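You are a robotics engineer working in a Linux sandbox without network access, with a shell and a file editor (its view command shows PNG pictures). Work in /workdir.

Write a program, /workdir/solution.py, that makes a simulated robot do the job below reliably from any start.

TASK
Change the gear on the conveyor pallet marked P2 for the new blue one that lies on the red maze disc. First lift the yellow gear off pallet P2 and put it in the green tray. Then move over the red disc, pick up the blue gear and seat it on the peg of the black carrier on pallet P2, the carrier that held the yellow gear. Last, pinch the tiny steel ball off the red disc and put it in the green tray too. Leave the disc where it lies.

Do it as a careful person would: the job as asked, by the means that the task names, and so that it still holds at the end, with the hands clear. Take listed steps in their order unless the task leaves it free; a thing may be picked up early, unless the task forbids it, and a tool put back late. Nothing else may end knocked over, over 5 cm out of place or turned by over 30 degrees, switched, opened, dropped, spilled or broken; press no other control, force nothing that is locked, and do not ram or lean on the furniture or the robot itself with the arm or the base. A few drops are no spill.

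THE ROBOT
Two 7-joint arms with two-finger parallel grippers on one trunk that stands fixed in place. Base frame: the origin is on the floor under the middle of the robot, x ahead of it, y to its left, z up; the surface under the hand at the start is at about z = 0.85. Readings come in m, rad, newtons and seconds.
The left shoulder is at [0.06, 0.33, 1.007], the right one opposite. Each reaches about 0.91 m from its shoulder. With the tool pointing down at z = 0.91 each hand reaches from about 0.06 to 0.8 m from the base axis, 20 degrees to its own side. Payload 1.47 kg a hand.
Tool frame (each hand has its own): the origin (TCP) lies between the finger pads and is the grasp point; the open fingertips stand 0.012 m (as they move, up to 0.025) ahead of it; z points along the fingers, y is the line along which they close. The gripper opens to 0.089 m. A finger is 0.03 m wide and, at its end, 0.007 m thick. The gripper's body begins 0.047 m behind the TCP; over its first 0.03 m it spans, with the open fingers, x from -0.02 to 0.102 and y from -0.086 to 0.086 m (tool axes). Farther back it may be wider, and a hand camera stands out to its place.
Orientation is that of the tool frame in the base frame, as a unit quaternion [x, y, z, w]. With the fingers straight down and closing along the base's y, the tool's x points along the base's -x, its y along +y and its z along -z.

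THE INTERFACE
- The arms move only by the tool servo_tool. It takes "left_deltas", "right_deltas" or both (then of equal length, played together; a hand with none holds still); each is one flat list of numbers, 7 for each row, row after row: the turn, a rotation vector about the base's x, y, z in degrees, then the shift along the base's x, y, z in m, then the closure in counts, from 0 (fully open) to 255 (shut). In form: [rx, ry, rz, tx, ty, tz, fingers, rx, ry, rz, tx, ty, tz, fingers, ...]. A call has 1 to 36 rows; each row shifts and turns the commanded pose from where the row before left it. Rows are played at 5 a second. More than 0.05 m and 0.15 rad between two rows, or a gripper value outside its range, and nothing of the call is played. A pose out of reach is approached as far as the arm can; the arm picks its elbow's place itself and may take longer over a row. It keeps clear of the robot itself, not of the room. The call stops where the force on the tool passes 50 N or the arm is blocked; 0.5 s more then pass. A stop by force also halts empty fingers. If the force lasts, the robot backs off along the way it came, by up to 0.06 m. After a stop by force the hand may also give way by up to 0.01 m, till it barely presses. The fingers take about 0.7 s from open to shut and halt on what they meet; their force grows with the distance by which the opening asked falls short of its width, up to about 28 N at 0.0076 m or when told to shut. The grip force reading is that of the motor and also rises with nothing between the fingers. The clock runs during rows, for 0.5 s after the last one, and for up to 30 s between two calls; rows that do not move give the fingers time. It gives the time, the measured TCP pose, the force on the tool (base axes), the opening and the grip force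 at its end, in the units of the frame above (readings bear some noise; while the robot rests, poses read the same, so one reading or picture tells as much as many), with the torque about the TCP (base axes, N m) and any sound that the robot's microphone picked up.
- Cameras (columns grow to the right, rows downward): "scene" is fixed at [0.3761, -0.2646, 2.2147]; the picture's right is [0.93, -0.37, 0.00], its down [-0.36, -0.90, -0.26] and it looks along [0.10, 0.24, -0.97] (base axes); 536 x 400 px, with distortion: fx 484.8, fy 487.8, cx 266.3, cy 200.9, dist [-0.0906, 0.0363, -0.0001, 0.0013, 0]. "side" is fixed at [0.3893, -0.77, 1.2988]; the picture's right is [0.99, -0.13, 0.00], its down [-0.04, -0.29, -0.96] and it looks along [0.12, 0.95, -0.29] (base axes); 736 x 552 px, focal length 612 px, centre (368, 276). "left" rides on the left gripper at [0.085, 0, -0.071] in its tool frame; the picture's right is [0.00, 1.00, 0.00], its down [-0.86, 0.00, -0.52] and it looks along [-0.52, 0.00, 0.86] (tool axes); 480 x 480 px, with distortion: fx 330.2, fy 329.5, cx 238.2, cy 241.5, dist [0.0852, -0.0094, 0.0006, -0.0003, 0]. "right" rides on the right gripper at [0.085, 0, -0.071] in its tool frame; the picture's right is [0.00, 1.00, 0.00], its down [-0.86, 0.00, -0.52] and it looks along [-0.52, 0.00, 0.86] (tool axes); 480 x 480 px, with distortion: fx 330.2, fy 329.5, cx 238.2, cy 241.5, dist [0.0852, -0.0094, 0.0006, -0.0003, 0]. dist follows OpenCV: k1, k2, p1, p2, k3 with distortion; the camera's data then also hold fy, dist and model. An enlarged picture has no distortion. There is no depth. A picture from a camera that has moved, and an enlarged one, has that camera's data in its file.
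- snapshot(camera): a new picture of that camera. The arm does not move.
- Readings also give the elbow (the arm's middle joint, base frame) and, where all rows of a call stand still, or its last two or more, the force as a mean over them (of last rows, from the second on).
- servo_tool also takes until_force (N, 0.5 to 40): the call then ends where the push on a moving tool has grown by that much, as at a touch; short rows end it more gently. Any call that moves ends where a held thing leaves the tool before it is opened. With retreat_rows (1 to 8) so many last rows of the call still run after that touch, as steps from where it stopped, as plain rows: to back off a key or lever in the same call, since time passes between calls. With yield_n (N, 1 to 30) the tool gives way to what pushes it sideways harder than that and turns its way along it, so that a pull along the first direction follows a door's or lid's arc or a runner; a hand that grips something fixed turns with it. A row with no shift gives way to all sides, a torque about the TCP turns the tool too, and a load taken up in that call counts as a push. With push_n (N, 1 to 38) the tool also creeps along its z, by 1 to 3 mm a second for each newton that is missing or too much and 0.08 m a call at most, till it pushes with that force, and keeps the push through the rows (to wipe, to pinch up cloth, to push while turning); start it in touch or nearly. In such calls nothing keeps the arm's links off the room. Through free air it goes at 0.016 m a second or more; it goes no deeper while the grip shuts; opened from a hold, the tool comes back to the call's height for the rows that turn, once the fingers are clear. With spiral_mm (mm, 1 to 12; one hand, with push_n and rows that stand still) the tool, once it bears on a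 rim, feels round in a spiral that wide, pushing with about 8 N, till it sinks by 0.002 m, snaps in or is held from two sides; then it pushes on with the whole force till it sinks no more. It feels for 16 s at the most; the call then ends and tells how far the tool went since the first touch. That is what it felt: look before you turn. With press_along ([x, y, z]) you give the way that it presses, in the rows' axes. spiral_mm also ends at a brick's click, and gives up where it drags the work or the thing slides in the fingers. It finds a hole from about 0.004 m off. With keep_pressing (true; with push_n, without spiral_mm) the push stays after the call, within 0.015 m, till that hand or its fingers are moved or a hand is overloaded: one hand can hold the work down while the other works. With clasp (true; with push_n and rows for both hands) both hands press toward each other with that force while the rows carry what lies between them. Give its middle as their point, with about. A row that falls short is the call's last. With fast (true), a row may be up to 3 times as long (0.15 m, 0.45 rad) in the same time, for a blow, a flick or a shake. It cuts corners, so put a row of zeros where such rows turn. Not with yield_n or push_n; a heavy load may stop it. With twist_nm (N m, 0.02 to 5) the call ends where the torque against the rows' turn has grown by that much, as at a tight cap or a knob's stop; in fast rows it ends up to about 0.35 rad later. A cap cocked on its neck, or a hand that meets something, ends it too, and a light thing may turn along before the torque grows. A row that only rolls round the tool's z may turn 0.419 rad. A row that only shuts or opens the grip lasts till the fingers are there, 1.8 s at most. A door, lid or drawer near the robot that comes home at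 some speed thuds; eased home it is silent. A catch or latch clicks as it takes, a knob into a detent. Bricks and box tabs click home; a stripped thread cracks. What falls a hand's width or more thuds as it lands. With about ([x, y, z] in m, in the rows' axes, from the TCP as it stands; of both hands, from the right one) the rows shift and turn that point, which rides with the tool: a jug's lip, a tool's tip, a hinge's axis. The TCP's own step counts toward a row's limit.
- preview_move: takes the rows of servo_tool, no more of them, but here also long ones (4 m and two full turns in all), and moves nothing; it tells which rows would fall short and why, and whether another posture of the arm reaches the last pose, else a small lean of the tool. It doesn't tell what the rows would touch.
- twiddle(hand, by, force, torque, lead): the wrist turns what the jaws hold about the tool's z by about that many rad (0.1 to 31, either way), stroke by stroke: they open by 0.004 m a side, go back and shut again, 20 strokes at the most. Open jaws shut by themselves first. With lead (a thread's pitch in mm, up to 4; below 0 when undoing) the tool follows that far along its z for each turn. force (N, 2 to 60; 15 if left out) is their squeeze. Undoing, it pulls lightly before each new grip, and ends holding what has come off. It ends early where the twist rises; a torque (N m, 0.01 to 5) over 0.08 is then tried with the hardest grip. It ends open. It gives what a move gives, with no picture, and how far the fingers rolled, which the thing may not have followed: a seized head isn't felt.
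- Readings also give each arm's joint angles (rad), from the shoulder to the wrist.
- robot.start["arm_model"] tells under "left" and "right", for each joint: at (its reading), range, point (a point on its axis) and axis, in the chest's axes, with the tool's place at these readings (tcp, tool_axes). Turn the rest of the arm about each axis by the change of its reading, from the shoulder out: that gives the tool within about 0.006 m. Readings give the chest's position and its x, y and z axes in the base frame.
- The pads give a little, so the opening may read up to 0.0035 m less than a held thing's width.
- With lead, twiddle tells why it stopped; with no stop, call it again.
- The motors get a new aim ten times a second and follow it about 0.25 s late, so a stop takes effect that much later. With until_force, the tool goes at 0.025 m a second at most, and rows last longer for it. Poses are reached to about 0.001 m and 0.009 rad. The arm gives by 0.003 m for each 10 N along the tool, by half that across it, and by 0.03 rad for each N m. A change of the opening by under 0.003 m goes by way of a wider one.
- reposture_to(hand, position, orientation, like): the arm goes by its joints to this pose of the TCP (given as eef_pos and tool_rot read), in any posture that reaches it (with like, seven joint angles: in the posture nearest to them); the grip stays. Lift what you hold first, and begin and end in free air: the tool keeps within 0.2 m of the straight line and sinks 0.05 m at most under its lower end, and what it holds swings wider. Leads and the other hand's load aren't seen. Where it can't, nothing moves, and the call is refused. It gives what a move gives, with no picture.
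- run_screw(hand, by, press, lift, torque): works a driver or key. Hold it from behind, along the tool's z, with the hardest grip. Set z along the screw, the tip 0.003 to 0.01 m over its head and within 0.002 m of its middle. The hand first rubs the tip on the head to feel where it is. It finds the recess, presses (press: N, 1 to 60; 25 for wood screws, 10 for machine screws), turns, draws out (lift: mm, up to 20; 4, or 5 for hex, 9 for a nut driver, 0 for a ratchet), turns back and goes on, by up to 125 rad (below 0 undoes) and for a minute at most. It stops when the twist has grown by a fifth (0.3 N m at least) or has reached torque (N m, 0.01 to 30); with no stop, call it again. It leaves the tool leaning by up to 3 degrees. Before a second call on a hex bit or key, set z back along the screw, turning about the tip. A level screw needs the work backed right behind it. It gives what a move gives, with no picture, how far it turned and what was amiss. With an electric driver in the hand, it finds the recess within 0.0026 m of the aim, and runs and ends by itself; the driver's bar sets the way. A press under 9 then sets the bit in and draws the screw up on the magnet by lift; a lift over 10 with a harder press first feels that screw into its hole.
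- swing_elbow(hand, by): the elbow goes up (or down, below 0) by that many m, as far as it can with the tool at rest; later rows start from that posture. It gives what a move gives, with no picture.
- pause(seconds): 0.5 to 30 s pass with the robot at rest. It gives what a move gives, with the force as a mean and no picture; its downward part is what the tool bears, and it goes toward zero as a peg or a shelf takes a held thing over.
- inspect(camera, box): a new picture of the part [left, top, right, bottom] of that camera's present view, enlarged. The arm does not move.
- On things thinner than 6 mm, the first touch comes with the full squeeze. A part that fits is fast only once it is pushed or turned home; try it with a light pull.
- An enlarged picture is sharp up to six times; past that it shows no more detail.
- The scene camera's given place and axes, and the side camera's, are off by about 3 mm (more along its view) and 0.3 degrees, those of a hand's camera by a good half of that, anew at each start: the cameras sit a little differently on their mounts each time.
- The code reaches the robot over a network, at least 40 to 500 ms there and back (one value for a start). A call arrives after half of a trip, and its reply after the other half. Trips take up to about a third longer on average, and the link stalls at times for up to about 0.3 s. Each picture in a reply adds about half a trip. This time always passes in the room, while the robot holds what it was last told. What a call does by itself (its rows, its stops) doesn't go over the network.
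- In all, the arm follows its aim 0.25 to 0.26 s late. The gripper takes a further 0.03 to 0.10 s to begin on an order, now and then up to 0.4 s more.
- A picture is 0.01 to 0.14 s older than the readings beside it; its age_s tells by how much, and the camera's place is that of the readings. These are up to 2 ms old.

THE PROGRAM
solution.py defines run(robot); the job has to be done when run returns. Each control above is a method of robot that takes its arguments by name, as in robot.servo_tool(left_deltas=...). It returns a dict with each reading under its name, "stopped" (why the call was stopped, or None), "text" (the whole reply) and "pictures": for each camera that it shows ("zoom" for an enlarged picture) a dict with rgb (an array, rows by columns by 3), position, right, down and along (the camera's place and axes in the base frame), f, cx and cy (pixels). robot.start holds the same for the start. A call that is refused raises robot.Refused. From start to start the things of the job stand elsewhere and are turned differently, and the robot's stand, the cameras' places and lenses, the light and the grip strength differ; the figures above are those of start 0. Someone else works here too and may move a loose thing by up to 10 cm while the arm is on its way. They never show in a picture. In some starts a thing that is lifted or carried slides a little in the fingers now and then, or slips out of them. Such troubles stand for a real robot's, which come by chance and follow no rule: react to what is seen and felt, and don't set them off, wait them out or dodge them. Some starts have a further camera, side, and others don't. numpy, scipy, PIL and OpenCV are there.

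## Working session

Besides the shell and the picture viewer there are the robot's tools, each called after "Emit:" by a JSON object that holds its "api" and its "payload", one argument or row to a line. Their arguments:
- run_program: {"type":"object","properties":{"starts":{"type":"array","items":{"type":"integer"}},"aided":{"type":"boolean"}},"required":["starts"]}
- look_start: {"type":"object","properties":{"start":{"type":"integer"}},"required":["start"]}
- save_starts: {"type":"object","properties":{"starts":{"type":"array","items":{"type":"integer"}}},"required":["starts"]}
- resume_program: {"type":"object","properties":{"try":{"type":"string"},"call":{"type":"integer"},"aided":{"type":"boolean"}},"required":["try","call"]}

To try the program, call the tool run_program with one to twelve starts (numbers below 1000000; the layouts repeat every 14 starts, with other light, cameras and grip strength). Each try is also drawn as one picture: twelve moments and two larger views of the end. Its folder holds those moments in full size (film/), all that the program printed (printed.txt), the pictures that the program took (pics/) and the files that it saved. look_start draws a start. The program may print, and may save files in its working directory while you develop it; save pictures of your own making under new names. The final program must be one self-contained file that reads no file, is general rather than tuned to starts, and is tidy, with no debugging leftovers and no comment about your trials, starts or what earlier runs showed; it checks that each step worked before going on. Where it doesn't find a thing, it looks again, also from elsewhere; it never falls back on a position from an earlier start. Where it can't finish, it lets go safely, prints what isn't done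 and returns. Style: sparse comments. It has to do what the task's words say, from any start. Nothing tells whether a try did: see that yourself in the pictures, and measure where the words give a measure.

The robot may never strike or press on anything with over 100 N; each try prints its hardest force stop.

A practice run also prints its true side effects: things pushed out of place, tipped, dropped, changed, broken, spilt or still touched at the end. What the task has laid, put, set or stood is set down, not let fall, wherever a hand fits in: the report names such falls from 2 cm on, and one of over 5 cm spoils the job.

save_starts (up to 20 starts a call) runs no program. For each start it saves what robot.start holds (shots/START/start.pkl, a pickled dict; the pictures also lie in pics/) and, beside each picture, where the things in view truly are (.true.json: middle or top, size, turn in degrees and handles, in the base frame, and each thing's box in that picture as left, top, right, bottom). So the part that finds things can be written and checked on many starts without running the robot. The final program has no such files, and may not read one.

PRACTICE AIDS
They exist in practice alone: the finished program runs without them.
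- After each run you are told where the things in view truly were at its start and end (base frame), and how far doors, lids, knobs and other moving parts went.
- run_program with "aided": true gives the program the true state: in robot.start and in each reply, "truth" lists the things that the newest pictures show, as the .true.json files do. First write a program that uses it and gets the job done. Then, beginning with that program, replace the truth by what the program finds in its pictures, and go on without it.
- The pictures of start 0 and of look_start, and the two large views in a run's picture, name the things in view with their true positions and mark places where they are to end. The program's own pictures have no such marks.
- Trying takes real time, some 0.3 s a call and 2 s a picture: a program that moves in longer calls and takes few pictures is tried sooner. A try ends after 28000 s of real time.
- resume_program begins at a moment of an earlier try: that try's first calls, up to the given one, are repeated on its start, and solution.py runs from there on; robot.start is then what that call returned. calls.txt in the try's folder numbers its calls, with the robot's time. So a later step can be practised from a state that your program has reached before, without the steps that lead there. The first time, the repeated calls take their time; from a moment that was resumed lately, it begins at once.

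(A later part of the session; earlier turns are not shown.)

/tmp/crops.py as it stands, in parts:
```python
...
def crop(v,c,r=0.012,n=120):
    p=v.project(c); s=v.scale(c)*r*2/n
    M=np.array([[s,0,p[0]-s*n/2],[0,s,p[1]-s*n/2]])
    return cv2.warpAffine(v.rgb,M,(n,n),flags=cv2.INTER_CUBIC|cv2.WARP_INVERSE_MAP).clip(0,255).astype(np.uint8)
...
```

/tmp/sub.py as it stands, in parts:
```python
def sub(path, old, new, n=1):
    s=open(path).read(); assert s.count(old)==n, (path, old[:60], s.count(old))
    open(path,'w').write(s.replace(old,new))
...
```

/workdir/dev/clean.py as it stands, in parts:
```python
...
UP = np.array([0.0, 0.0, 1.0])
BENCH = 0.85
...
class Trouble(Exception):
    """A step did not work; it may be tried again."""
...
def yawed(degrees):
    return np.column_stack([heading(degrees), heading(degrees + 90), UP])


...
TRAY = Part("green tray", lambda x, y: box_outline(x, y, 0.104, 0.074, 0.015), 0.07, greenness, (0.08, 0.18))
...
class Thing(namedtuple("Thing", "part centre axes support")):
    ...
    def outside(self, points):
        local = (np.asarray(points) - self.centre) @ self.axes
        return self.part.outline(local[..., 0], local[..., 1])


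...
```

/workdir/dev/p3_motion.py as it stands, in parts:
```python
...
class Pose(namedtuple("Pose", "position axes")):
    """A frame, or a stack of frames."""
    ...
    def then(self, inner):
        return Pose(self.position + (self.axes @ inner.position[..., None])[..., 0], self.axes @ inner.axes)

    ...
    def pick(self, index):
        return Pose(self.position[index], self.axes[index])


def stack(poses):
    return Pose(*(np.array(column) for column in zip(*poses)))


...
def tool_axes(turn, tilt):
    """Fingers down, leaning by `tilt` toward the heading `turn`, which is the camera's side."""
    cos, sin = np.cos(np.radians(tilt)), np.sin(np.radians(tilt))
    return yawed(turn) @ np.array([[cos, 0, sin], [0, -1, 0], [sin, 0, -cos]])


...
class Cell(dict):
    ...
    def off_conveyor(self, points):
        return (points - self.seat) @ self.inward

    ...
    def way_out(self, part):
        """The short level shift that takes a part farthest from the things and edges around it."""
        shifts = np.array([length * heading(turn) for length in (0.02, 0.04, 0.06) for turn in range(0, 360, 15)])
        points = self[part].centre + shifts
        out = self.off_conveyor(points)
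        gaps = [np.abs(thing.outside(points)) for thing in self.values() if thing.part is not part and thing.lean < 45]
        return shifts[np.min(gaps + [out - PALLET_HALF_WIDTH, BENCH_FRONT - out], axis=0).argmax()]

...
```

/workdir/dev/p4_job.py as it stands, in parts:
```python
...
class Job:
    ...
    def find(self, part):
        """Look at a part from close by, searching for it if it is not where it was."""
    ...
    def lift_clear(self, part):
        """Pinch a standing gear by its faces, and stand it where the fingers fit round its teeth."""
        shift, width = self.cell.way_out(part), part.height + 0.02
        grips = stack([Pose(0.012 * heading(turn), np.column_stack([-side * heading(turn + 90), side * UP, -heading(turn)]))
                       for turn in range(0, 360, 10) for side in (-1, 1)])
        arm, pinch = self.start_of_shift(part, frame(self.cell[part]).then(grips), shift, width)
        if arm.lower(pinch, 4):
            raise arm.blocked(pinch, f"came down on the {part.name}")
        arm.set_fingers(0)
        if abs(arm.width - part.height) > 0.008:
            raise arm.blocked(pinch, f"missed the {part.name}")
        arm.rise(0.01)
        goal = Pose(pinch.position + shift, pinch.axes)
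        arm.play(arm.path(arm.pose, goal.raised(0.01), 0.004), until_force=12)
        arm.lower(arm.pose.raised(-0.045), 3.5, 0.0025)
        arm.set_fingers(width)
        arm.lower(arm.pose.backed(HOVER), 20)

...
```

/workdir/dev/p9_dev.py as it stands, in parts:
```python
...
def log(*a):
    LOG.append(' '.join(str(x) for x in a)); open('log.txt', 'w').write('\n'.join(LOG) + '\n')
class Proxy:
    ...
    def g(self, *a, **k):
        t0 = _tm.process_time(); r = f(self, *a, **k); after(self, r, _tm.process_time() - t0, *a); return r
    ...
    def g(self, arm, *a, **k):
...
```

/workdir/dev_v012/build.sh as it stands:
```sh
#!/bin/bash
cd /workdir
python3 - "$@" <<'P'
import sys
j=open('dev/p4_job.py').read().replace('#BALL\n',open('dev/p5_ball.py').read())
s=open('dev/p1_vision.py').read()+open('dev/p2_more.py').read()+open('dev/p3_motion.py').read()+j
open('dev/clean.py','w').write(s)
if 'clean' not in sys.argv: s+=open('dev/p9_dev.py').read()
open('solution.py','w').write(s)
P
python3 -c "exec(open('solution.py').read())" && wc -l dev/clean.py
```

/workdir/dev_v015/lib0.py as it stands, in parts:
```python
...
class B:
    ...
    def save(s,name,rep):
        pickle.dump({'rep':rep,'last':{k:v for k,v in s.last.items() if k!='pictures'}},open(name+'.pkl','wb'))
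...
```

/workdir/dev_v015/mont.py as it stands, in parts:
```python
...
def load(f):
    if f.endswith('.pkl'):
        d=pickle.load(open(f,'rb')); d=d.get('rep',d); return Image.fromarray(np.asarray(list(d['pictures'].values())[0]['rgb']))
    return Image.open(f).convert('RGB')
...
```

```bash
cd /workdir && cat dev/p9_dev.py; ls runs/032_start109/pics | head -40
```

```text
# ================= development harness
import pickle as _pk, time as _tm, traceback as _tb
_run = run
NAMES = {YELLOW: '9-tooth gear', BLUE: '12-tooth gear', TRAY: 'passed-parts tray', DISC: 'maze disc', CARRIER: 'carrier', BALL: 'steel ball'}
LOG = []
CFG = {}  #CFG
def log(*a):
    LOG.append(' '.join(str(x) for x in a)); open('log.txt', 'w').write('\n'.join(LOG) + '\n')
class Proxy:
    def __init__(s, r):
        s.r = r; s.start = r.start; s.Refused = r.Refused; s.T = {}; s.tag = ''; s.n = 0; s.last = r.start; s.note(r.start); s.calls = 0
        s.drops = 0; s.rng = np.random.default_rng(int(r.start['pictures']['scene']['rgb'][::7, ::7].sum()) + CFG.get('seed', 0)) if 'scene' in r.start['pictures'] else np.random.default_rng(0)
    def note(s, rep):
        for t in rep.get('truth', []) or []:
            old = s.T.get(t['name'])
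            if old and 'centre' in t and t['name'] in NAMES.values() and np.linalg.norm(np.subtract(old['centre'], t['centre'])) > 0.004:
                log('      truth', t['name'], t['centre'], 'tilt', t.get('tilt'))
            s.T[t['name']] = t
    def __getattr__(s, name):
        f = getattr(s.r, name)
        def call(**k):
            if name == 'servo_tool' and CFG.get('drops', 0) > s.drops:
                hh = 'left' if 'left_deltas' in k else 'right'; d = np.reshape(k[hh + '_deltas'], (-1, 7)).copy()
                if d[0, 6] == 255 and CFG.get('wmin', .05) < s.last[hh + '_gripper_width'] < CFG.get('wmax', 1) and len(d) > 5 and 'until_force' not in k and s.rng.random() < CFG['p']:
                    i = s.rng.integers(int(len(d) * CFG.get('from', 0)), len(d)); d = d[:i + 2]; d[i:, 6] = 0; s.drops += 1
                    r0 = f(**{hh + '_deltas': d.ravel().tolist()}); s.calls += 1; s.note(r0); log('FORCED DROP row', i, r0[hh + '_eef_pos'])
                    k = {hh + '_deltas': [0, 0, 0, 0, 0, .02, 0] * 2 + [0, 0, 0, 0, 0, 0, 255] * 6}
            rep = f(**k); s.calls += 1; s.note(rep)
            if name in ('snapshot', 'inspect'):
                s.n += 1
                _pk.dump({'rep': rep, 'T': dict(s.T), 'last': {a: b for a, b in s.last.items() if a not in ('pictures', 'truth')}}, open(f'p{s.n:02d}{s.tag}.pkl', 'wb'))
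                log(f'   #{s.calls} picture {s.n}', name, k['camera'], s.tag); s.tag = ''
            elif 'time_s' in rep:
                h = 'left' if 'left_deltas' in k else 'right'
                d = np.reshape(k.get(h + '_deltas', [0] * 7), (-1, 7))
                err = (np.array(rep[h + '_eef_pos']) - s.last[h + '_eef_pos'] - d[:, 3:6].sum(0)) * 1e3
                A = Rotation.from_quat(rep[h + '_tool_rot']).as_matrix()
                ex = [f'{a}:{str(b)[:60]}' for a, b in rep.items() if not a.startswith(('left_', 'right_', 'chest', 'time_s', 'text', 'pictures', 'truth', 'right joints allow', 'left joints allow', 'stopped in')) and b]
                log(f'   #{s.calls} t{rep["time_s"]}', h[0], f'{len(d)}r', rep[h + '_eef_pos'], f'az{tool_turn(A):.0f} tilt{np.degrees(np.arccos(min(1,-A[2,2]))):.0f}', 'err', err.round(1).tolist(), 'w', rep[h + '_gripper_width'],
                    'j', np.round(rep[h + '_joint angles'], 1).tolist(), 'F', rep[h + '_force'], {a: b for a, b in k.items() if 'deltas' not in a} or '', *ex)
                s.last = rep
            return rep
        return call
def _err(job, th):
    t = job.robot.T.get(NAMES[th.part])
    if not t: return np.round(th.centre, 4).tolist()
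    c = np.array(t.get('centre', t.get('top'))) - (th.part is CARRIER) * UP * .0025
    return f'{np.round(th.centre,3).tolist()} err {np.round((th.centre - c) * 1e3, 1).tolist()}'
def _hook(name, after):
    f = getattr(Job, name)
    def g(self, *a, **k):
        t0 = _tm.process_time(); r = f(self, *a, **k); after(self, r, _tm.process_time() - t0, *a); return r
    setattr(Job, name, g)
def _seen(job, r, dt, part, view):
    th = job.cell.get(part)
    log(' see', part.name, r, *((_err(job, th), f'yaw {th.yaw:.0f} lean {th.lean:.1f} sup {th.support:.2f}') if r else ()), f'{dt:.1f}s')
_hook('see', _seen); _hook('see_roughly', _seen)
def _load(job, r, dt, arm, view):
    if arm.load.part is BALL: return
    th = Thing(arm.load.part, *arm.pose.then(arm.load.hold.inverse()), 0)
    log(' load', _err(job, th), 'hold', np.round(arm.load.hold.inverse().position * 1e3, 1).tolist(), f'tilt {np.degrees(np.arccos(min(1,-arm.load.hold.axes[2,2]))):.1f}', 'cam', np.round(np.median(arm.fingertip_errors or [[0,0]],axis=0) * 1e3, 1).tolist())
_hook('see_load', _load)
_hook('plan', lambda job, r, dt, part: log('PLAN', part.name, r and (r[0].name, round(np.degrees(np.arccos(abs(r[1].axes[0,2,2])))), r[2]), f'{dt:.1f}s'))
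_hook('scan_for_ball', lambda job, r, dt, *a: log(' scan', _err(job, r), f'sup {r.support:.2f}', f'{dt:.1f}s'))
_hook('see_ball', lambda job, r, dt, *a: log(' ball', r, _err(job, job.cell[BALL]), f'sup {job.cell[BALL].support:.2f}', f'{dt:.1f}s'))
_hook('draw_clear', lambda job, r, dt, part: log('DREW'))
_hook('lift_clear', lambda job, r, dt, part: log('LIFTED CLEAR'))
if 'carrier' in CFG:
    def _survey(self):
        self.cell[CARRIER] = Thing(CARRIER, np.array([*CFG['carrier'], 1.0055]), yawed(90), 0)
        self.overview([YELLOW, BLUE, TRAY, DISC]); self.find(TRAY)
    Job.survey = _survey
def _misplace(name):
    f = getattr(Job, name)
    def g(self, arm, *a, **k):
        todo = self.__dict__.setdefault('todo', {n: list(x) for n, x in CFG.get('place', {}).items()})
        part, c, rng = arm.load.part, self.cell, self.robot.rng
        kinds = todo.get(part.name[0], [])
        if not kinds or not (name == 'seat' or k.get('in_tray')): return f(self, arm, *a, **k)
        kind = kinds.pop(0); load = arm.load
        if isinstance(kind, tuple): kind = kind[rng.integers(len(kind))]
        left = np.cross(c.inward, UP); flat = c.seat * [1, 1, 0]; lean = 0
        if kind == 'corner': spot = frame(c[TRAY]).carry(np.array([[rng.choice([-1, 1]) * (.092 - part.radius), rng.choice([-1, 1]) * (.062 - part.radius), .035 + .025]]))[0]
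        if kind == 'conv': spot = flat + left * rng.uniform(-.15, .05) + c.inward * (.09 + part.radius) + UP * .95
        if kind == 'belt': spot = flat + left * rng.choice([-.18, .18]) + UP * 1.015
        if kind == 'pallet': spot = c.seat + left * rng.uniform(-.05, .05) + c.inward * rng.uniform(0, .05) + UP * .045
        if kind == 'disc': spot = c[DISC].centre + heading(rng.uniform(-130, -30)) * rng.uniform(.1, .125) + UP * .04
        if kind == 'bench': spot = flat + left * rng.uniform(-.2, -.08) + c.inward * rng.uniform(.2, .3) + UP * (BENCH + part.height / 2 + .003)
        if kind in ('high', 'low'): spot = flat + left * -.2 + c.inward * .25 + UP * (BENCH + part.height / 2 + (.19 if kind == 'high' else .06))
        if kind == 'hiconv': spot = flat + left * -.15 + c.inward * .14 + UP * 1.05
        if kind in ('edge', 'flip'): spot = flat + left * rng.uniform(-.2, -.1) + c.inward * .26 + UP * (BENCH + part.radius + .003); lean = 90
        arm.load = load
        P = stack([Pose(spot, yawed(t) @ Rotation.from_rotvec([0, 0, 0]).as_matrix()) for t in range(0, 360, 10)])
        if lean:
            y = load.hold.axes[:, 1]
            P = stack([Pose(spot, yawed(t) @ Rotation.from_rotvec(y * sg * np.radians(75 if kind == 'edge' else 140)).as_matrix()) for t in range(0, 360, 10) for sg in (-1, 1)])
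        P = P.then(load.hold); cost = arm.rate(P, grip_hull(part), part)
        if not np.isfinite(cost.min()): log('CANNOT MISPLACE', kind); return f(self, arm, *a, **k)
        goal = P.pick(cost.argmin()); arm.travel(goal); arm.set_fingers(opening(part)); log('MISPLACED', kind, spot.round(3)); print('misplaced', kind)
        arm.load = None; c.note_fall(part, spot); arm.rise(.04)
        if kind == 'conv' and 'shove' in CFG:
            self.find(part); g = c[part]; d = c.off_conveyor(g.centre) - CFG['shove']
            P = stack([Pose(g.centre + c.inward * (part.radius + .03) - UP * .005, tool_axes(azimuth(-c.inward), 54))])
            P = Pose(P.position[0] - P.axes[0] @ [0, 0, fingertip(0)] + UP * .012, P.axes[0]); arm.set_fingers(0); arm.travel(P)
            arm.play(arm.path(arm.pose, Pose(P.position - c.inward * (d + .02), P.axes), .004), until_force=12); arm.play(arm.path(arm.pose, P, .01)); arm.rise(.04); log('SHOVED')
        raise Trouble('misplaced')
    setattr(Job, name, g)
_misplace('set_down'); _misplace('seat')
def _belief(name):
    f = getattr(Job, name)
    def g(self, arm, *a, **k):
        c, rng = self.cell, self.robot.rng; done = self.__dict__.setdefault('shifted', set())
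        if 'belief' in CFG and name == 'take_ball' and 'ball' not in done:
            done.add('ball'); d = (c[DISC].centre - c[BALL].centre) * [1, 1, 0]; c[BALL] = c[BALL]._replace(centre=c[BALL].centre + d * rng.uniform(.3, 1.3)); log('SHIFT ball')
        r = f(self, arm, *a, **k)
        if 'belief' in CFG and arm.load.part is not BLUE and arm.load.part not in done:
            done.add(arm.load.part); d = rng.uniform(.04, CFG['belief']) * heading(rng.uniform(0, 360)); log('SHIFT tray', d.round(3))
            for p in (TRAY, YELLOW):
                if p in c: c[p] = c[p]._replace(centre=c[p].centre + d)
        return r
    setattr(Job, name, g)
_belief('take_gear'); _belief('take_ball')
_goals = Job.goals
def _g(self, part):
    g = _goals(self, part)
    if part is BLUE and 'offset' in CFG and not self.__dict__.get('felt'):
        g = [g[0] + CFG['offset'] * heading(self.__dict__.setdefault('od', self.robot.rng.uniform(0, 360)))]
    return g
Job.goals = _g
_init = Trouble.__init__
def _ti(self, *a): log('TROUBLE', *a); _init(self, *a)
Trouble.__init__ = _ti
_feel = Arm.feel_for_hole
def _f(self): print('felt for hole'); _feel(self); log('FELT', self.readings['text'][:300])
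Arm.feel_for_hole = _f
def run(robot):
    p = Proxy(robot)
    try: _run(p)
    except Exception: log(_tb.format_exc()); print(_tb.format_exc()[-700:])
    print('end', p.last['time_s'], 'pictures', p.n)
000_left.json
000_left.png
000_right.json
000_right.png
000_scene.json
000_scene.png
000_side.json
000_side.png
004_scene.json
004_scene.png
007_left.json
007_left.png
009_left.json
009_left.png
011_left.json
011_left.png
017_right.json
017_right.png
020_right.json
020_right.png
025_right.json
025_right.png
031_right.json
031_right.png
034_scene.json
034_scene.png
037_left.json
037_left.png
040_left.json
040_left.png
043_left.json
043_left.png
046_left.json
046_left.png
049_left.json
049_left.png
052_left.json
052_left.png
055_left.json
055_left.png
```

```bash
cd /workdir && cat dev/p1_vision.py
```

```text
"""Swap the yellow gear on pallet P2 for the blue one, then clear the steel ball into the green tray."""
from collections import namedtuple

import cv2
import numpy as np
from scipy.ndimage import map_coordinates
from scipy.optimize import least_squares
from scipy.spatial.transform import Rotation

UP = np.array([0.0, 0.0, 1.0])
BENCH = 0.85
CONVEYOR_ABOVE_BENCH = 0.16
WORKSPACE = ((0.45, 0.05), 0.6)
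BALL_RADIUS = 0.004
PEG_RADIUS, PEG_HEIGHT = 0.009, 0.02
PIN_OFFSET, PIN_RADIUS, PIN_HEIGHT = 0.048, 0.005, 0.016
PALLET_HALF_WIDTH, PALLET_HALF_LENGTH, PALLET_GAP = 0.085, 0.105, 0.15
TRACK_BELOW_SEAT = 0.026
BRACKET_REACH, BENCH_BACK, BENCH_FRONT = 0.102, 0.135, 0.4  # from the conveyor's middle
TRAY_FLOOR, TRAY_WALL = 0.004, 0.008


class Trouble(Exception):
    """A step did not work; it may be tried again."""


def wrap(degrees, period=360.0):
    return (degrees + period / 2) % period - period / 2


def heading(degrees):
    return np.array([np.cos(np.radians(degrees)), np.sin(np.radians(degrees)), 0.0])


def azimuth(vector):
    return np.degrees(np.arctan2(vector[1], vector[0]))


def yawed(degrees):
    return np.column_stack([heading(degrees), heading(degrees + 90), UP])


def apart(a, b):
    return float(np.hypot(a[0] - b[0], a[1] - b[1]))


def spread(items, count):
    return items[::max(1, int(np.ceil(len(items) / count)))]


# ---------------------------------------------------------------- the things

class Part:
    """A prism: `outline` is the signed distance to its plan, `tint` how much a pixel has its colour."""

    def __init__(self, name, outline, height, tint, levels, teeth=0):
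        self.name, self.outline, self.height = name, outline, height
        self.tint, self.levels, self.teeth = tint, levels, teeth
        turns = np.linspace(0, 2 * np.pi, 216, endpoint=False)
        ways = np.column_stack([np.cos(turns), np.sin(turns)])
        steps = np.arange(0, 0.15, 0.0001)
        reach = steps[(outline(ways[:, :1] * steps, ways[:, 1:] * steps) > 0).argmax(1)]
        self.radius = reach.max()
        self.rims = np.array([np.column_stack([ways * reach[:, None], np.full(len(ways), z)])
                              for z in (-height / 2, height / 2)])


def gear_outline(teeth, root, tip):
    phase = np.linspace(0, 0.5, 51)
    profile = root + (tip - root) * np.interp(phase, np.linspace(0, 0.5, 6), [1, 0.97, 0.7, 0.27, 0.02, 0])
    flank = 1 / np.hypot(1, np.gradient(profile, phase * 2 * np.pi / teeth) / profile)

    def outline(x, y):
        at = np.abs(wrap(np.arctan2(y, x) * teeth / (2 * np.pi), 1.0))
        return (np.hypot(x, y) - np.interp(at, phase, profile)) * np.interp(at, phase, flank)
    return outline


def box_outline(x, y, half_x, half_y, corner=0.0):
    dx, dy = np.abs(x) - half_x + corner, np.abs(y) - half_y + corner
    return np.hypot(np.maximum(dx, 0), np.maximum(dy, 0)) + np.minimum(np.maximum(dx, dy), 0) - corner


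def carrier_outline(x, y):
    return np.minimum(box_outline(x, y, 0.04, 0.0295), box_outline(x, y, 0.062, 0.0155))


def yellowness(r, g, b):
    return (2 * g - r - b - 4 * np.maximum(g - r, 0)) / (r + 25)


def blueness(r, g, b):
    return (b - r) / (b + 25)


def greenness(r, g, b):
    return (g - np.maximum(r, b)) / (g + 25)


def redness(r, g, b):
    return (r - g - np.abs(g - b)) / (r + 25)


def darkness(r, g, b):
    return 1 - g / np.percentile(g, 85)


YELLOW = Part("yellow gear", gear_outline(9, 0.035, 0.0419), 0.037, yellowness, (0.08, 0.18, 0.35), teeth=9)
BLUE = Part("blue gear", gear_outline(12, 0.0278, 0.0337), 0.037, blueness, (0.12, 0.25, 0.4), teeth=12)
TRAY = Part("green tray", lambda x, y: box_outline(x, y, 0.104, 0.074, 0.015), 0.07, greenness, (0.08, 0.18))
DISC = Part("red disc", lambda x, y: np.hypot(x, y) - 0.1, 0.024, redness, (0.07, 0.25))
BALL = Part("steel ball", lambda x, y: np.hypot(x, y) - BALL_RADIUS, 2 * BALL_RADIUS, None, ())
CARRIER = Part("carrier", carrier_outline, 0.005, darkness, (0.25, 0.45))


class Thing(namedtuple("Thing", "part centre axes support")):
    """A part in its place; `support` is the share of its outline that the picture bore out."""

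    @property
    def yaw(self):
        return azimuth(self.axes[:, 0])

    @property
    def lean(self):
        return np.degrees(np.arccos(min(1.0, abs(self.axes[2, 2]))))

    @property
    def half_height(self):
        lean = np.radians(self.lean)
        return self.part.height / 2 * np.cos(lean) + self.part.radius * np.sin(lean)

    @property
    def foot(self):
        return self.centre[2] - self.half_height

    @property
    def top(self):
        return self.centre[2] + self.half_height

    def outside(self, points):
        local = (np.asarray(points) - self.centre) @ self.axes
        return self.part.outline(local[..., 0], local[..., 1])


# ---------------------------------------------------------------- seeing

class View:
    """A picture, freed of any green cast, with its camera model."""

    def __init__(self, picture, shift=0.0):
        rgb = np.array(picture["rgb"], np.float32)
        pixels = rgb[::4, ::4].reshape(-1, 3)
        grey = pixels[(np.ptp(pixels, axis=1) < 0.35 * pixels.max(1)) & (pixels.max(1) > 50) & (pixels.max(1) < 245)]
        if len(grey) > 0.1 * len(pixels):
            rgb[..., 1] *= np.clip(np.median((grey[:, 0] + grey[:, 2]) / (2 * grey[:, 1])), 0.97, 1.04)
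        self.rgb = rgb
        self.position = np.asarray(picture["position"], float) + shift
        self.axes = np.column_stack([picture[name] for name in ("right", "down", "along")])
        self.f = picture["f"]
        self.matrix = np.array([[self.f, 0, picture["cx"]], [0, picture.get("fy", self.f), picture["cy"]], [0, 0, 1.0]])
        self.dist = np.asarray(picture.get("dist", np.zeros(5)), float)

    def project(self, points):
        local = (np.asarray(points) - self.position) @ self.axes
        x, y = local[..., 0] / local[..., 2], local[..., 1] / local[..., 2]
        k1, k2, p1, p2, k3 = self.dist
        r2 = np.minimum(x * x + y * y, 2.0)
        gain = 1 + r2 * (k1 + r2 * (k2 + r2 * k3))
        bent = np.stack([x * gain + 2 * p1 * x * y + p2 * (r2 + 2 * x * x),
                         y * gain + p1 * (r2 + 2 * y * y) + 2 * p2 * x * y], -1)
        return bent * np.diag(self.matrix)[:2] + self.matrix[:2, 2]

    def rays(self, pixels):
        flat = cv2.undistortPoints(np.asarray(pixels, float).reshape(-1, 1, 2), self.matrix, self.dist)[:, 0]
        rays = np.column_stack([flat, np.ones(len(flat))]) @ self.axes.T
        return rays / np.linalg.norm(rays, axis=1, keepdims=True)

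    def on_level(self, pixels, z):
        rays = self.rays(pixels)
        return self.position + rays * ((z - self.position[2]) / np.minimum(rays[:, 2:], -1e-3))

    def scale(self, point):
        """Pixels per metre at a point."""
        return self.f / np.linalg.norm(point - self.position)

    def sees(self, pixels, border=2):
        return np.all((pixels >= border) & (pixels <= np.array(self.rgb.shape[1::-1]) - 1 - border), axis=-1)

    def sample(self, pixels, image=None):
        image = self.rgb if image is None else image
        at = [pixels[..., 1], pixels[..., 0]]
        return np.stack([map_coordinates(image[..., c], at, order=1, mode="nearest")
                         for c in range(image.shape[2])], -1)

    def tint(self, part):
        return part.tint(*cv2.split(cv2.GaussianBlur(self.rgb, (0, 0), 0.7)))

    def blobs(self, part):
        """The outer contours of the patches that have the part's colour."""
        tint, found = self.tint(part), []
        for level in part.levels:
            mask = cv2.morphologyEx((tint > level).astype(np.uint8), cv2.MORPH_CLOSE, np.ones((3, 3), np.uint8))
            contours, family = cv2.findContours(mask, cv2.RETR_CCOMP, cv2.CHAIN_APPROX_NONE)
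            found += [c[:, 0].astype(float) for i, c in enumerate(contours) if len(c) > 30 and family[0, i, 3] < 0]
        return found

    def silhouette(self, part, centre, axes):
        rims = np.clip(self.project(centre + part.rims @ axes.T), -2000, 2000)
        rims = np.round(rims * 16).astype(np.int32)
        mask = np.zeros(self.rgb.shape[:2], np.uint8)
        walls = np.stack([rims[0], rims[1], np.roll(rims[1], 1, 0), np.roll(rims[0], 1, 0)], 1)
        for polygon in [*rims, *walls]:
            cv2.fillPoly(mask, [polygon], 1, shift=4)
        contours = cv2.findContours(mask, cv2.RETR_EXTERNAL, cv2.CHAIN_APPROX_NONE)[0]
        return max(contours, key=len)[:, 0].astype(float) if contours else np.zeros((0, 2))

    def edges(self, part, contour, reach=3):
        """Sharp colour edges beside a contour that have more of the part's colour on their inside."""
        tangent = np.roll(contour, -3, 0) - np.roll(contour, 3, 0)
        outward = tangent[:, ::-1] * [-1, 1] / (np.linalg.norm(tangent, axis=1, keepdims=True) + 1e-9)
        steps = np.arange(-reach - 1, reach + 1.1, 0.5)
        colours = self.sample(contour[:, None] + steps[:, None] * outward[:, None])
        slope = np.linalg.norm(colours[:, 2:] - colours[:, :-2], axis=2)
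        steps, peak = steps[1:-1], slope.max(1)
        at = steps[slope.argmax(1)]
        weight = np.maximum(slope - 0.5 * peak[:, None], 0) * (np.abs(steps - at[:, None]) < 1.6) + 1e-9
        edge = contour + outward * (weight @ steps / weight.sum(1))[:, None]
        tint = self.tint(part)[..., None]
        inner, outer = (self.sample(edge + 2 * side * outward, tint)[:, 0] for side in (-1, 1))
        sharp = (peak > np.maximum(8, 2.5 * slope.min(1))) & (np.abs(at) < reach)
        return edge[sharp & (inner - outer > 0.4 * part.levels[0]) & self.sees(contour, 4)]


def graze(part, centre, axes, origin, rays):
    """By how far each ray misses the part: 0 on its silhouette."""
    start, way = (origin - centre) @ axes, rays @ axes
    if part.teeth and np.abs(way[:, 2]).min() < 0.6:
        points = start + (np.linspace(-1.1, 1.1, 61)[:, None] * part.radius - way @ start)[..., None] * way
        return np.maximum(part.outline(points[..., 0], points[..., 1]), np.abs(points[..., 2]) - part.height / 2).min(0)
    points = start + ((np.linspace(-0.5, 0.5, 9)[:, None] * part.height - start[2]) / way[:, 2])[..., None] * way
    return part.outline(points[..., 0], points[..., 1]).min(0)


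def fit(part, view, edge, centre, axes, free, softness):
    """Fit the part's silhouette to edge pixels; `free` picks from shifts x, y, z and turns about its own axes."""
    rays, scale = view.rays(spread(edge, 300)), view.scale(centre)

    def place(values):
        change = np.zeros(6)
        change[list(free)] = values
        return centre + change[:3], axes @ Rotation.from_rotvec(change[3:] / part.radius).as_matrix()

    solved = least_squares(lambda values: graze(part, *place(values), view.position, rays) * scale,
                           np.zeros(len(free)), loss="cauchy", f_scale=softness, x_scale=0.001, max_nfev=25)
    return place(solved.x)


def refine(part, view, centre, axes, free):
    """The part's place in a view, starting from a rough one; None if its colour is not there."""
    size = part.radius * view.scale(centre)
    edge = np.vstack([view.edges(part, contour) for contour in view.blobs(part)] + [np.zeros((0, 2))])
    if len(edge):
        edge = edge[np.abs(graze(part, centre, axes, view.position, view.rays(edge))) < 0.35 * min(part.radius, 0.06)]
    if len(edge) < 15:
        return None
    if part.teeth:
        rays = view.rays(spread(edge, 150))
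        starts = [fit(part, view, spread(edge, 100), centre, axes @ yawed(turn), (0, 1, 5), max(1.0, 0.04 * size))
                  for turn in np.arange(3) * 120.0 / part.teeth]
        centre, axes = min(starts, key=lambda s: np.minimum(abs(graze(part, *s, view.position, rays)), 0.003).sum())
    centre, axes = fit(part, view, edge, centre, axes, free, max(1.0, 0.02 * size))
    for reach in (max(2, min(5, size / 15)), 2):
        contour = view.silhouette(part, centre, axes)
        edge = view.edges(part, contour, reach) if len(contour) > 30 else []
        if len(edge) < 15:
            return None
        centre, axes = fit(part, view, edge, centre, axes, free, 0.6)
    contour = view.silhouette(part, centre, axes).astype(np.float32)
    if len(contour) < 30:
        return None
    miss = np.abs([cv2.pointPolygonTest(contour, point, True) for point in edge.tolist()])
    return Thing(part, centre, axes, np.sum(miss < max(0.9, 0.011 * size)) / len(contour))


def rough_places(part, view, lowest, highest):
    """Where patches of the part's colour and size lie, for a middle between two heights."""
    places = []
    for contour in view.blobs(part):
        (x, y), radius = cv2.minEnclosingCircle(contour.astype(np.float32))
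        ray = view.rays([[x, y]])[0]
        size = np.arccos(np.clip(view.rays(contour) @ ray, -1, 1)).max()
        z = np.clip(view.position[2] + ray[2] * part.radius / np.sin(size), lowest, highest)
        centre = view.on_level([[x, y]], z)[0]
        if not 0.6 < size * np.linalg.norm(centre - view.position) / part.radius < 1.45:
            continue
        rim = view.on_level(contour, z + part.height / 2)
        middle, sides, turn = cv2.minAreaRect((rim[:, :2] * 1000).astype(np.float32))
        if not part.teeth:
            centre = np.array([middle[0] / 1000, middle[1] / 1000, z])
        if all(apart(centre, other) > 0.1 * part.radius for other, _ in places):
            places.append((centre, yawed(turn + 90 * (sides[0] < sides[1]))))
    return places


def detect(part, view, lowest, highest, near=None, within=np.inf, guess=None):
    """The best-fitting flat-lying part in a view, or None."""
    places = [] if guess is None else [(guess.centre, yawed(guess.yaw))]
    places += [place for place in rough_places(part, view, lowest, highest)
               if near is None or apart(place[0], near) < within]
    best = None
    for centre, axes in places:
        close_up = part.radius * view.scale(centre) > 35 and highest > lowest
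        thing = refine(part, view, centre, axes, (0, 1, 2, 5) if close_up else (0, 1, 5))
        if thing and (best is None or thing.support > best.support):
            best = thing
        if best and best.support > 0.8:
            break
    return best


def carrier_direction(view, seat):
    """The heading of the carrier's dark ears, which stand out from under a gear on it."""
    turns = np.radians(np.arange(0, 360, 3.0))
    ring = np.stack([np.cos(turns), np.sin(turns), 0 * turns], -1)
    bright = view.sample(view.project(seat + np.linspace(0.052, 0.06, 5)[:, None, None] * ring)).max(-1)
    dark = np.maximum(0.7 * np.percentile(bright, 70) - bright, 0).sum(0)
    return np.degrees(np.angle(dark @ np.exp(2j * turns))) / 2


def fingertip_errors(view, position, axes, width):
    """How far along the closing axis each open fingertip appears from where it is; nan if it is not clear."""
    shifts = np.arange(-0.007, 0.00701, 0.0001)
    found = []
    for side in (-1, 1):
        tip = np.array([[x, side * (width / 2 + 0.001), 0.012] for x in np.linspace(-0.009, 0.009, 15)])
        pixels = view.project(position + (tip + shifts[:, None, None] * [0, 1, 0]) @ axes.T)
        shade = np.log(view.sample(pixels).mean(-1) + 20)
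        step = side * np.median(shade[:-6] - shade[6:], axis=1)
        found.append(shifts[3 + step.argmax()] if step.max() > 0.15 else np.nan)
    return found
```

```bash
cd /workdir && cat dev/p2_more.py; cat dev/build.sh; cat /tmp/sub.py
```

```text
def tumbled_places(part, view, near):
    """The likeliest poses of a gear that may lie any way up."""
    turns = np.array([[turn, lean, phase * 90 / part.teeth] for lean in range(10, 91, 10) for phase in range(4)
                      for turn in np.arange(0, 360, 12 / np.sin(np.radians(lean)))])
    turns = Rotation.from_euler("ZYZ", turns, degrees=True).as_matrix()
    places, tried = [], []
    for contour in view.blobs(part):
        middle = view.rays([cv2.minEnclosingCircle(contour.astype(np.float32))[0]])[0]
        size = np.arccos(np.clip(view.rays(contour) @ middle, -1, 1)).max()
        centre = view.position + middle * 1.06 * part.radius / np.sin(size)
        edge = view.edges(part, contour)
        if len(edge) < 30 or centre[2] < BENCH - 0.04 or apart(centre, near) > 0.25:
            continue
        if any(np.linalg.norm(centre - other) < 0.01 for other in tried):
            continue
        tried.append(centre)
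        rays = view.rays(spread(edge, 80))

        def misfit(place):
            return np.minimum(abs(graze(part, *place, view.position, rays)), 0.003).mean()

        starts = sorted(((centre, axes) for axes in turns), key=misfit)[:8]
        fitted = [fit(part, view, spread(edge, 80), *start, range(6), 1.5) for start in starts]
        places += [(misfit(place), place) for place in fitted]
    return [place for _, place in sorted(places, key=lambda entry: entry[0])[:4]]


def see_gear(view, known):
    """A gear at rest near where it was known to be; after a fall it may lean or stand on its teeth."""
    part = known.part
    flat = detect(part, view, BENCH + 0.015, BENCH + 0.22, known.centre, 0.25, known)
    if flat and flat.support > 0.68:
        return flat
    gears = [refine(part, view, known.centre, known.axes, range(6))]
    if not (gears[0] and gears[0].support > 0.6):
        gears += [refine(part, view, *place, range(6)) for place in tumbled_places(part, view, known.centre)]
    gears = [gear for gear in gears if gear and gear.lean > 5 and gear.support > (flat.support + 0.08 if flat else 0)]
    if not gears:
        return flat
    gear = max(gears, key=lambda gear: gear.support)
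    return gear if gear.axes[2, 2] > 0 else gear._replace(axes=gear.axes * [1, -1, -1])


def see_held_gear(view, known):
    """A gear in the fingers, where it was or after a slide."""
    best = known._replace(support=0.5)
    for slide in (0, 0.008, 0.016):
        gear = refine(known.part, view, known.centre - slide * UP, known.axes, range(6))
        if gear and gear.support > best.support:
            best = gear
        if best.support > 0.62:
            break
    return best


def see_disc(view, known):
    """The disc, from the rim round its red patches."""
    level = known.top
    gap = max(3, int(0.012 * view.scale(known.centre)))
    mask = cv2.morphologyEx((view.tint(DISC) > 0.12).astype(np.uint8), cv2.MORPH_CLOSE, np.ones((gap, gap), np.uint8))
    contours = cv2.findContours(mask, cv2.RETR_EXTERNAL, cv2.CHAIN_APPROX_NONE)[0]
    if not contours:
        return None
    contour = max(contours, key=cv2.contourArea)[:, 0].astype(float)
    contour = contour[view.sees(contour)]
    if len(contour) < 60:
        return None
    rim = view.on_level(spread(contour, 200), level)[:, :2]
    fitted = least_squares(lambda centre: np.linalg.norm(rim - centre, axis=1) - DISC.radius + 0.002, rim.mean(0),
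                           loss="cauchy", f_scale=0.003)
    on_rim = rim[np.abs(fitted.fun) < 0.005] - fitted.x
    support = len(set(azimuth(on_rim.T) // 10)) / 36
    return Thing(DISC, np.array([*fitted.x, known.centre[2]]), known.axes, support)


def ball_scores(view, centres):
    """For a grid of places, how much a ball's circle there stands out, by being pale and by having a round outline."""
    pixels, turns = view.project(centres), np.arange(0, 360, 15)
    size = BALL_RADIUS * view.f / ((centres - view.position) @ view.axes[:, 2:])

    def ring(image, share):
        circles = [(pixels + share * size * heading(turn)[:2]).astype(np.float32) for turn in turns]
        return np.array([cv2.remap(image, circle, None, cv2.INTER_LINEAR, borderMode=cv2.BORDER_REPLICATE)
                         for circle in circles])

    pale = np.log(cv2.GaussianBlur(view.rgb.min(2), (0, 0), 0.6) + 20)
    contrast = np.sort(np.clip(ring(pale, 0.7) - ring(pale, 1.3), -0.1, 0.7), axis=0)[3:14].mean(0)

    shades = np.log(cv2.GaussianBlur(view.rgb, (0, 0), max(0.7, 0.08 * size.mean())) + 20)
    slope = (np.gradient(shades, axis=1) + 1j * np.gradient(shades, axis=0)) * size.mean()
    grain = (slope ** 2).mean(2) / ((np.abs(slope) ** 2).mean(2) + 0.15 ** 2)
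    grain = np.dstack([grain.real, grain.imag]).astype(np.float32)
    radial = np.array([heading(2 * turn)[:2] for turn in turns])
    outline, wider = (np.einsum("tijk,tk->ij", ring(grain, share), radial) / len(turns) for share in (0.97, 1.35))
    return (contrast + outline - 0.7 * np.maximum(wider, 0)) * view.sees(pixels, 6)


def peak(scores, places):
    """The middle of the highest peak, and its height."""
    top = np.unravel_index(scores.argmax(), scores.shape)
    crest = (scores >= 0.92 * scores[top]) & (np.linalg.norm(places - places[top], axis=-1) < BALL_RADIUS)
    return places[crest].mean(0), scores[top]
#!/bin/bash
cd /workdir
python3 - "$@" <<'P'
import sys
j=open('dev/p4_job.py').read()
s=open('dev/p1_vision.py').read()+open('dev/p2_more.py').read()+open('dev/p3_motion.py').read()+j
open('dev/clean.py','w').write(s)
if 'clean' not in sys.argv: s+=open('dev/p9_dev.py').read().replace('{}  #CFG',sys.argv[1] if len(sys.argv)>1 else '{}')
open('solution.py','w').write(s)
P
python3 -c "exec(open('solution.py').read())" && wc -l dev/clean.py
def sub(path, old, new, n=1):
    s=open(path).read(); assert s.count(old)==n, (path, old[:60], s.count(old))
    open(path,'w').write(s.replace(old,new))
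v='/workdir/dev/p1_vision.py'; w='/workdir/dev/p2_more.py'; m='/workdir/dev/p3_motion.py'; j='/workdir/dev/p4_job.py'; b='/workdir/dev/p5_ball.py'; h='/workdir/dev/p9_dev.py'
```

```bash
cd /workdir && python3 -c "
from PIL import Image
a=Image.open('runs/032_start109/pics/037_left.png').convert('RGB');b=Image.open('runs/032_start109/pics/034_scene.png').convert('RGB').crop((150,80,400,330)).resize((480,480));c=Image.open('runs/032_start109/pics/040_left.png').convert('RGB')
o=Image.new('RGB',(1440,480));o.paste(a,(0,0));o.paste(b,(480,0));o.paste(c,(960,0));o.save('/tmp/o.png')"
```

```text
(no output)
```

View /tmp/o.png

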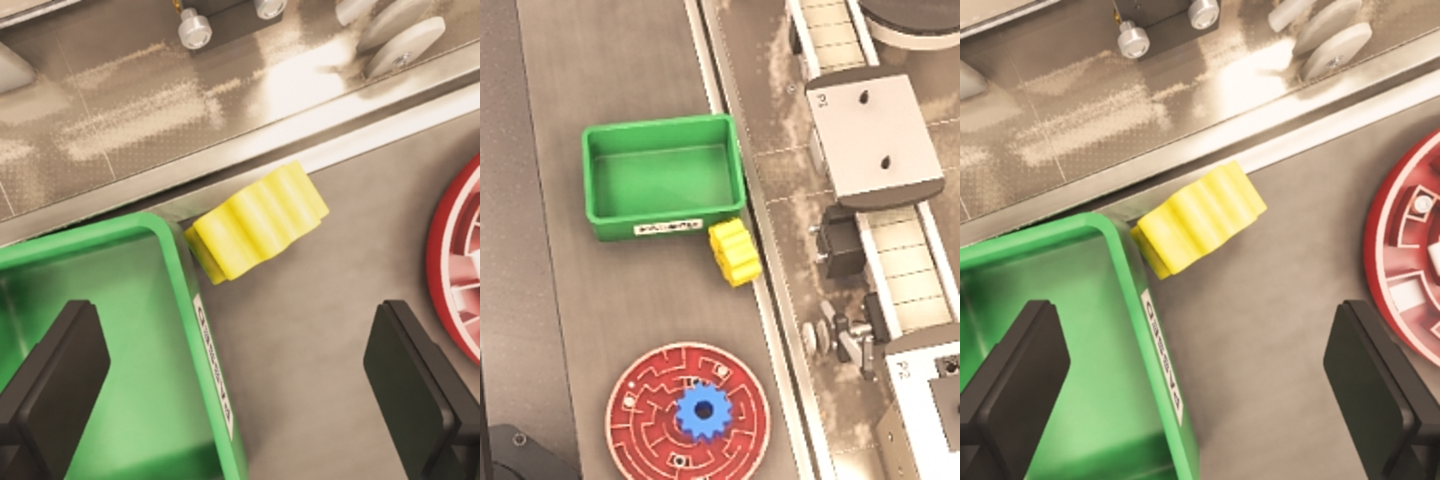

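```bash
cd /workdir && python3 - <<'P'
exec(open('/tmp/sub.py').read())
sub(j,'''        shift, width = self.cell.way_out(part), part.height + 0.02
        grips = stack([Pose(0.012 * heading(turn), np.column_stack([-side * heading(turn + 90), side * UP, -heading(turn)]))
                       for turn in range(0, 360, 10) for side in (-1, 1)])
''','''        shift, width = self.cell.way_out(part), part.height + 0.02
        pinches = [Pose(UP * 0.012, tool_axes(turn, 0)) for turn in (0, 180)]
        on_edge = np.column_stack([[0, -1, 0], UP, [-1, 0, 0]]) @ np.diag([1, 1, -1]) 
''') if False else None
sub(j,'''        grips = stack([Pose(0.012 * heading(turn), np.column_stack([-side * heading(turn + 90), side * UP, -heading(turn)]))
                       for turn in range(0, 360, 10) for side in (-1, 1)])
''','''        grips = stack([Pose(0.012 * way, np.column_stack([np.cross(way, face), face, -way]))
                       for way in map(heading, range(0, 360, 10)) for face in (UP, -UP)])
''')
sub(h,'''        arm.load = load
''','''        if kind == 'stand':
            tr = c[TRAY]; base = tr.centre * [1, 1, 0]; base = base + c.inward * (rng.uniform(.165, .25) - c.off_conveyor(base))
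            spot = next(p for p in (base - left * d + UP * (BENCH + part.radius + .003) for d in np.arange(0, .3, .002)) if tr.outside(p) > part.radius + .045); lean = 90
        arm.load = load
''')
sub(h,'''        P = P.then(load.hold); cost''','''        if kind == 'stand':
            P = stack([Pose(spot, yawed(t) @ Rotation.from_rotvec(y * sg * np.radians(80)).as_matrix()) for t in range(0, 360, 5) for sg in (-1, 1)])
            P = P.pick(np.abs(P.axes[:, :, 2] @ left) < .25)
        P = P.then(load.hold); cost''')
sub(h,'''        raise Trouble('misplaced')
''','''        if kind == 'stand':
            self.find(part); g = c[part]; d = c[TRAY].outside(g.centre) - part.radius - .001; log('STOOD', g.lean, d)
            if g.lean > 45:
                c.way_out = lambda part: left * d
                try: self.lift_clear(part)
                finally: del c.way_out
        raise Trouble('misplaced')
''')
P
python3 -c "
import numpy as np
h=lambda d:np.array([np.cos(np.radians(d)),np.sin(np.radians(d)),0]);UP=np.array([0,0,1.])
for f in (UP,-UP):
  w=h(30);print(np.linalg.det(np.column_stack([np.cross(w,f),f,-w])))"
dev/build.sh "{'place':{'y':['stand'],'b':['stand']}}"
```

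```text
1.0
1.0
1369 dev/clean.py
```

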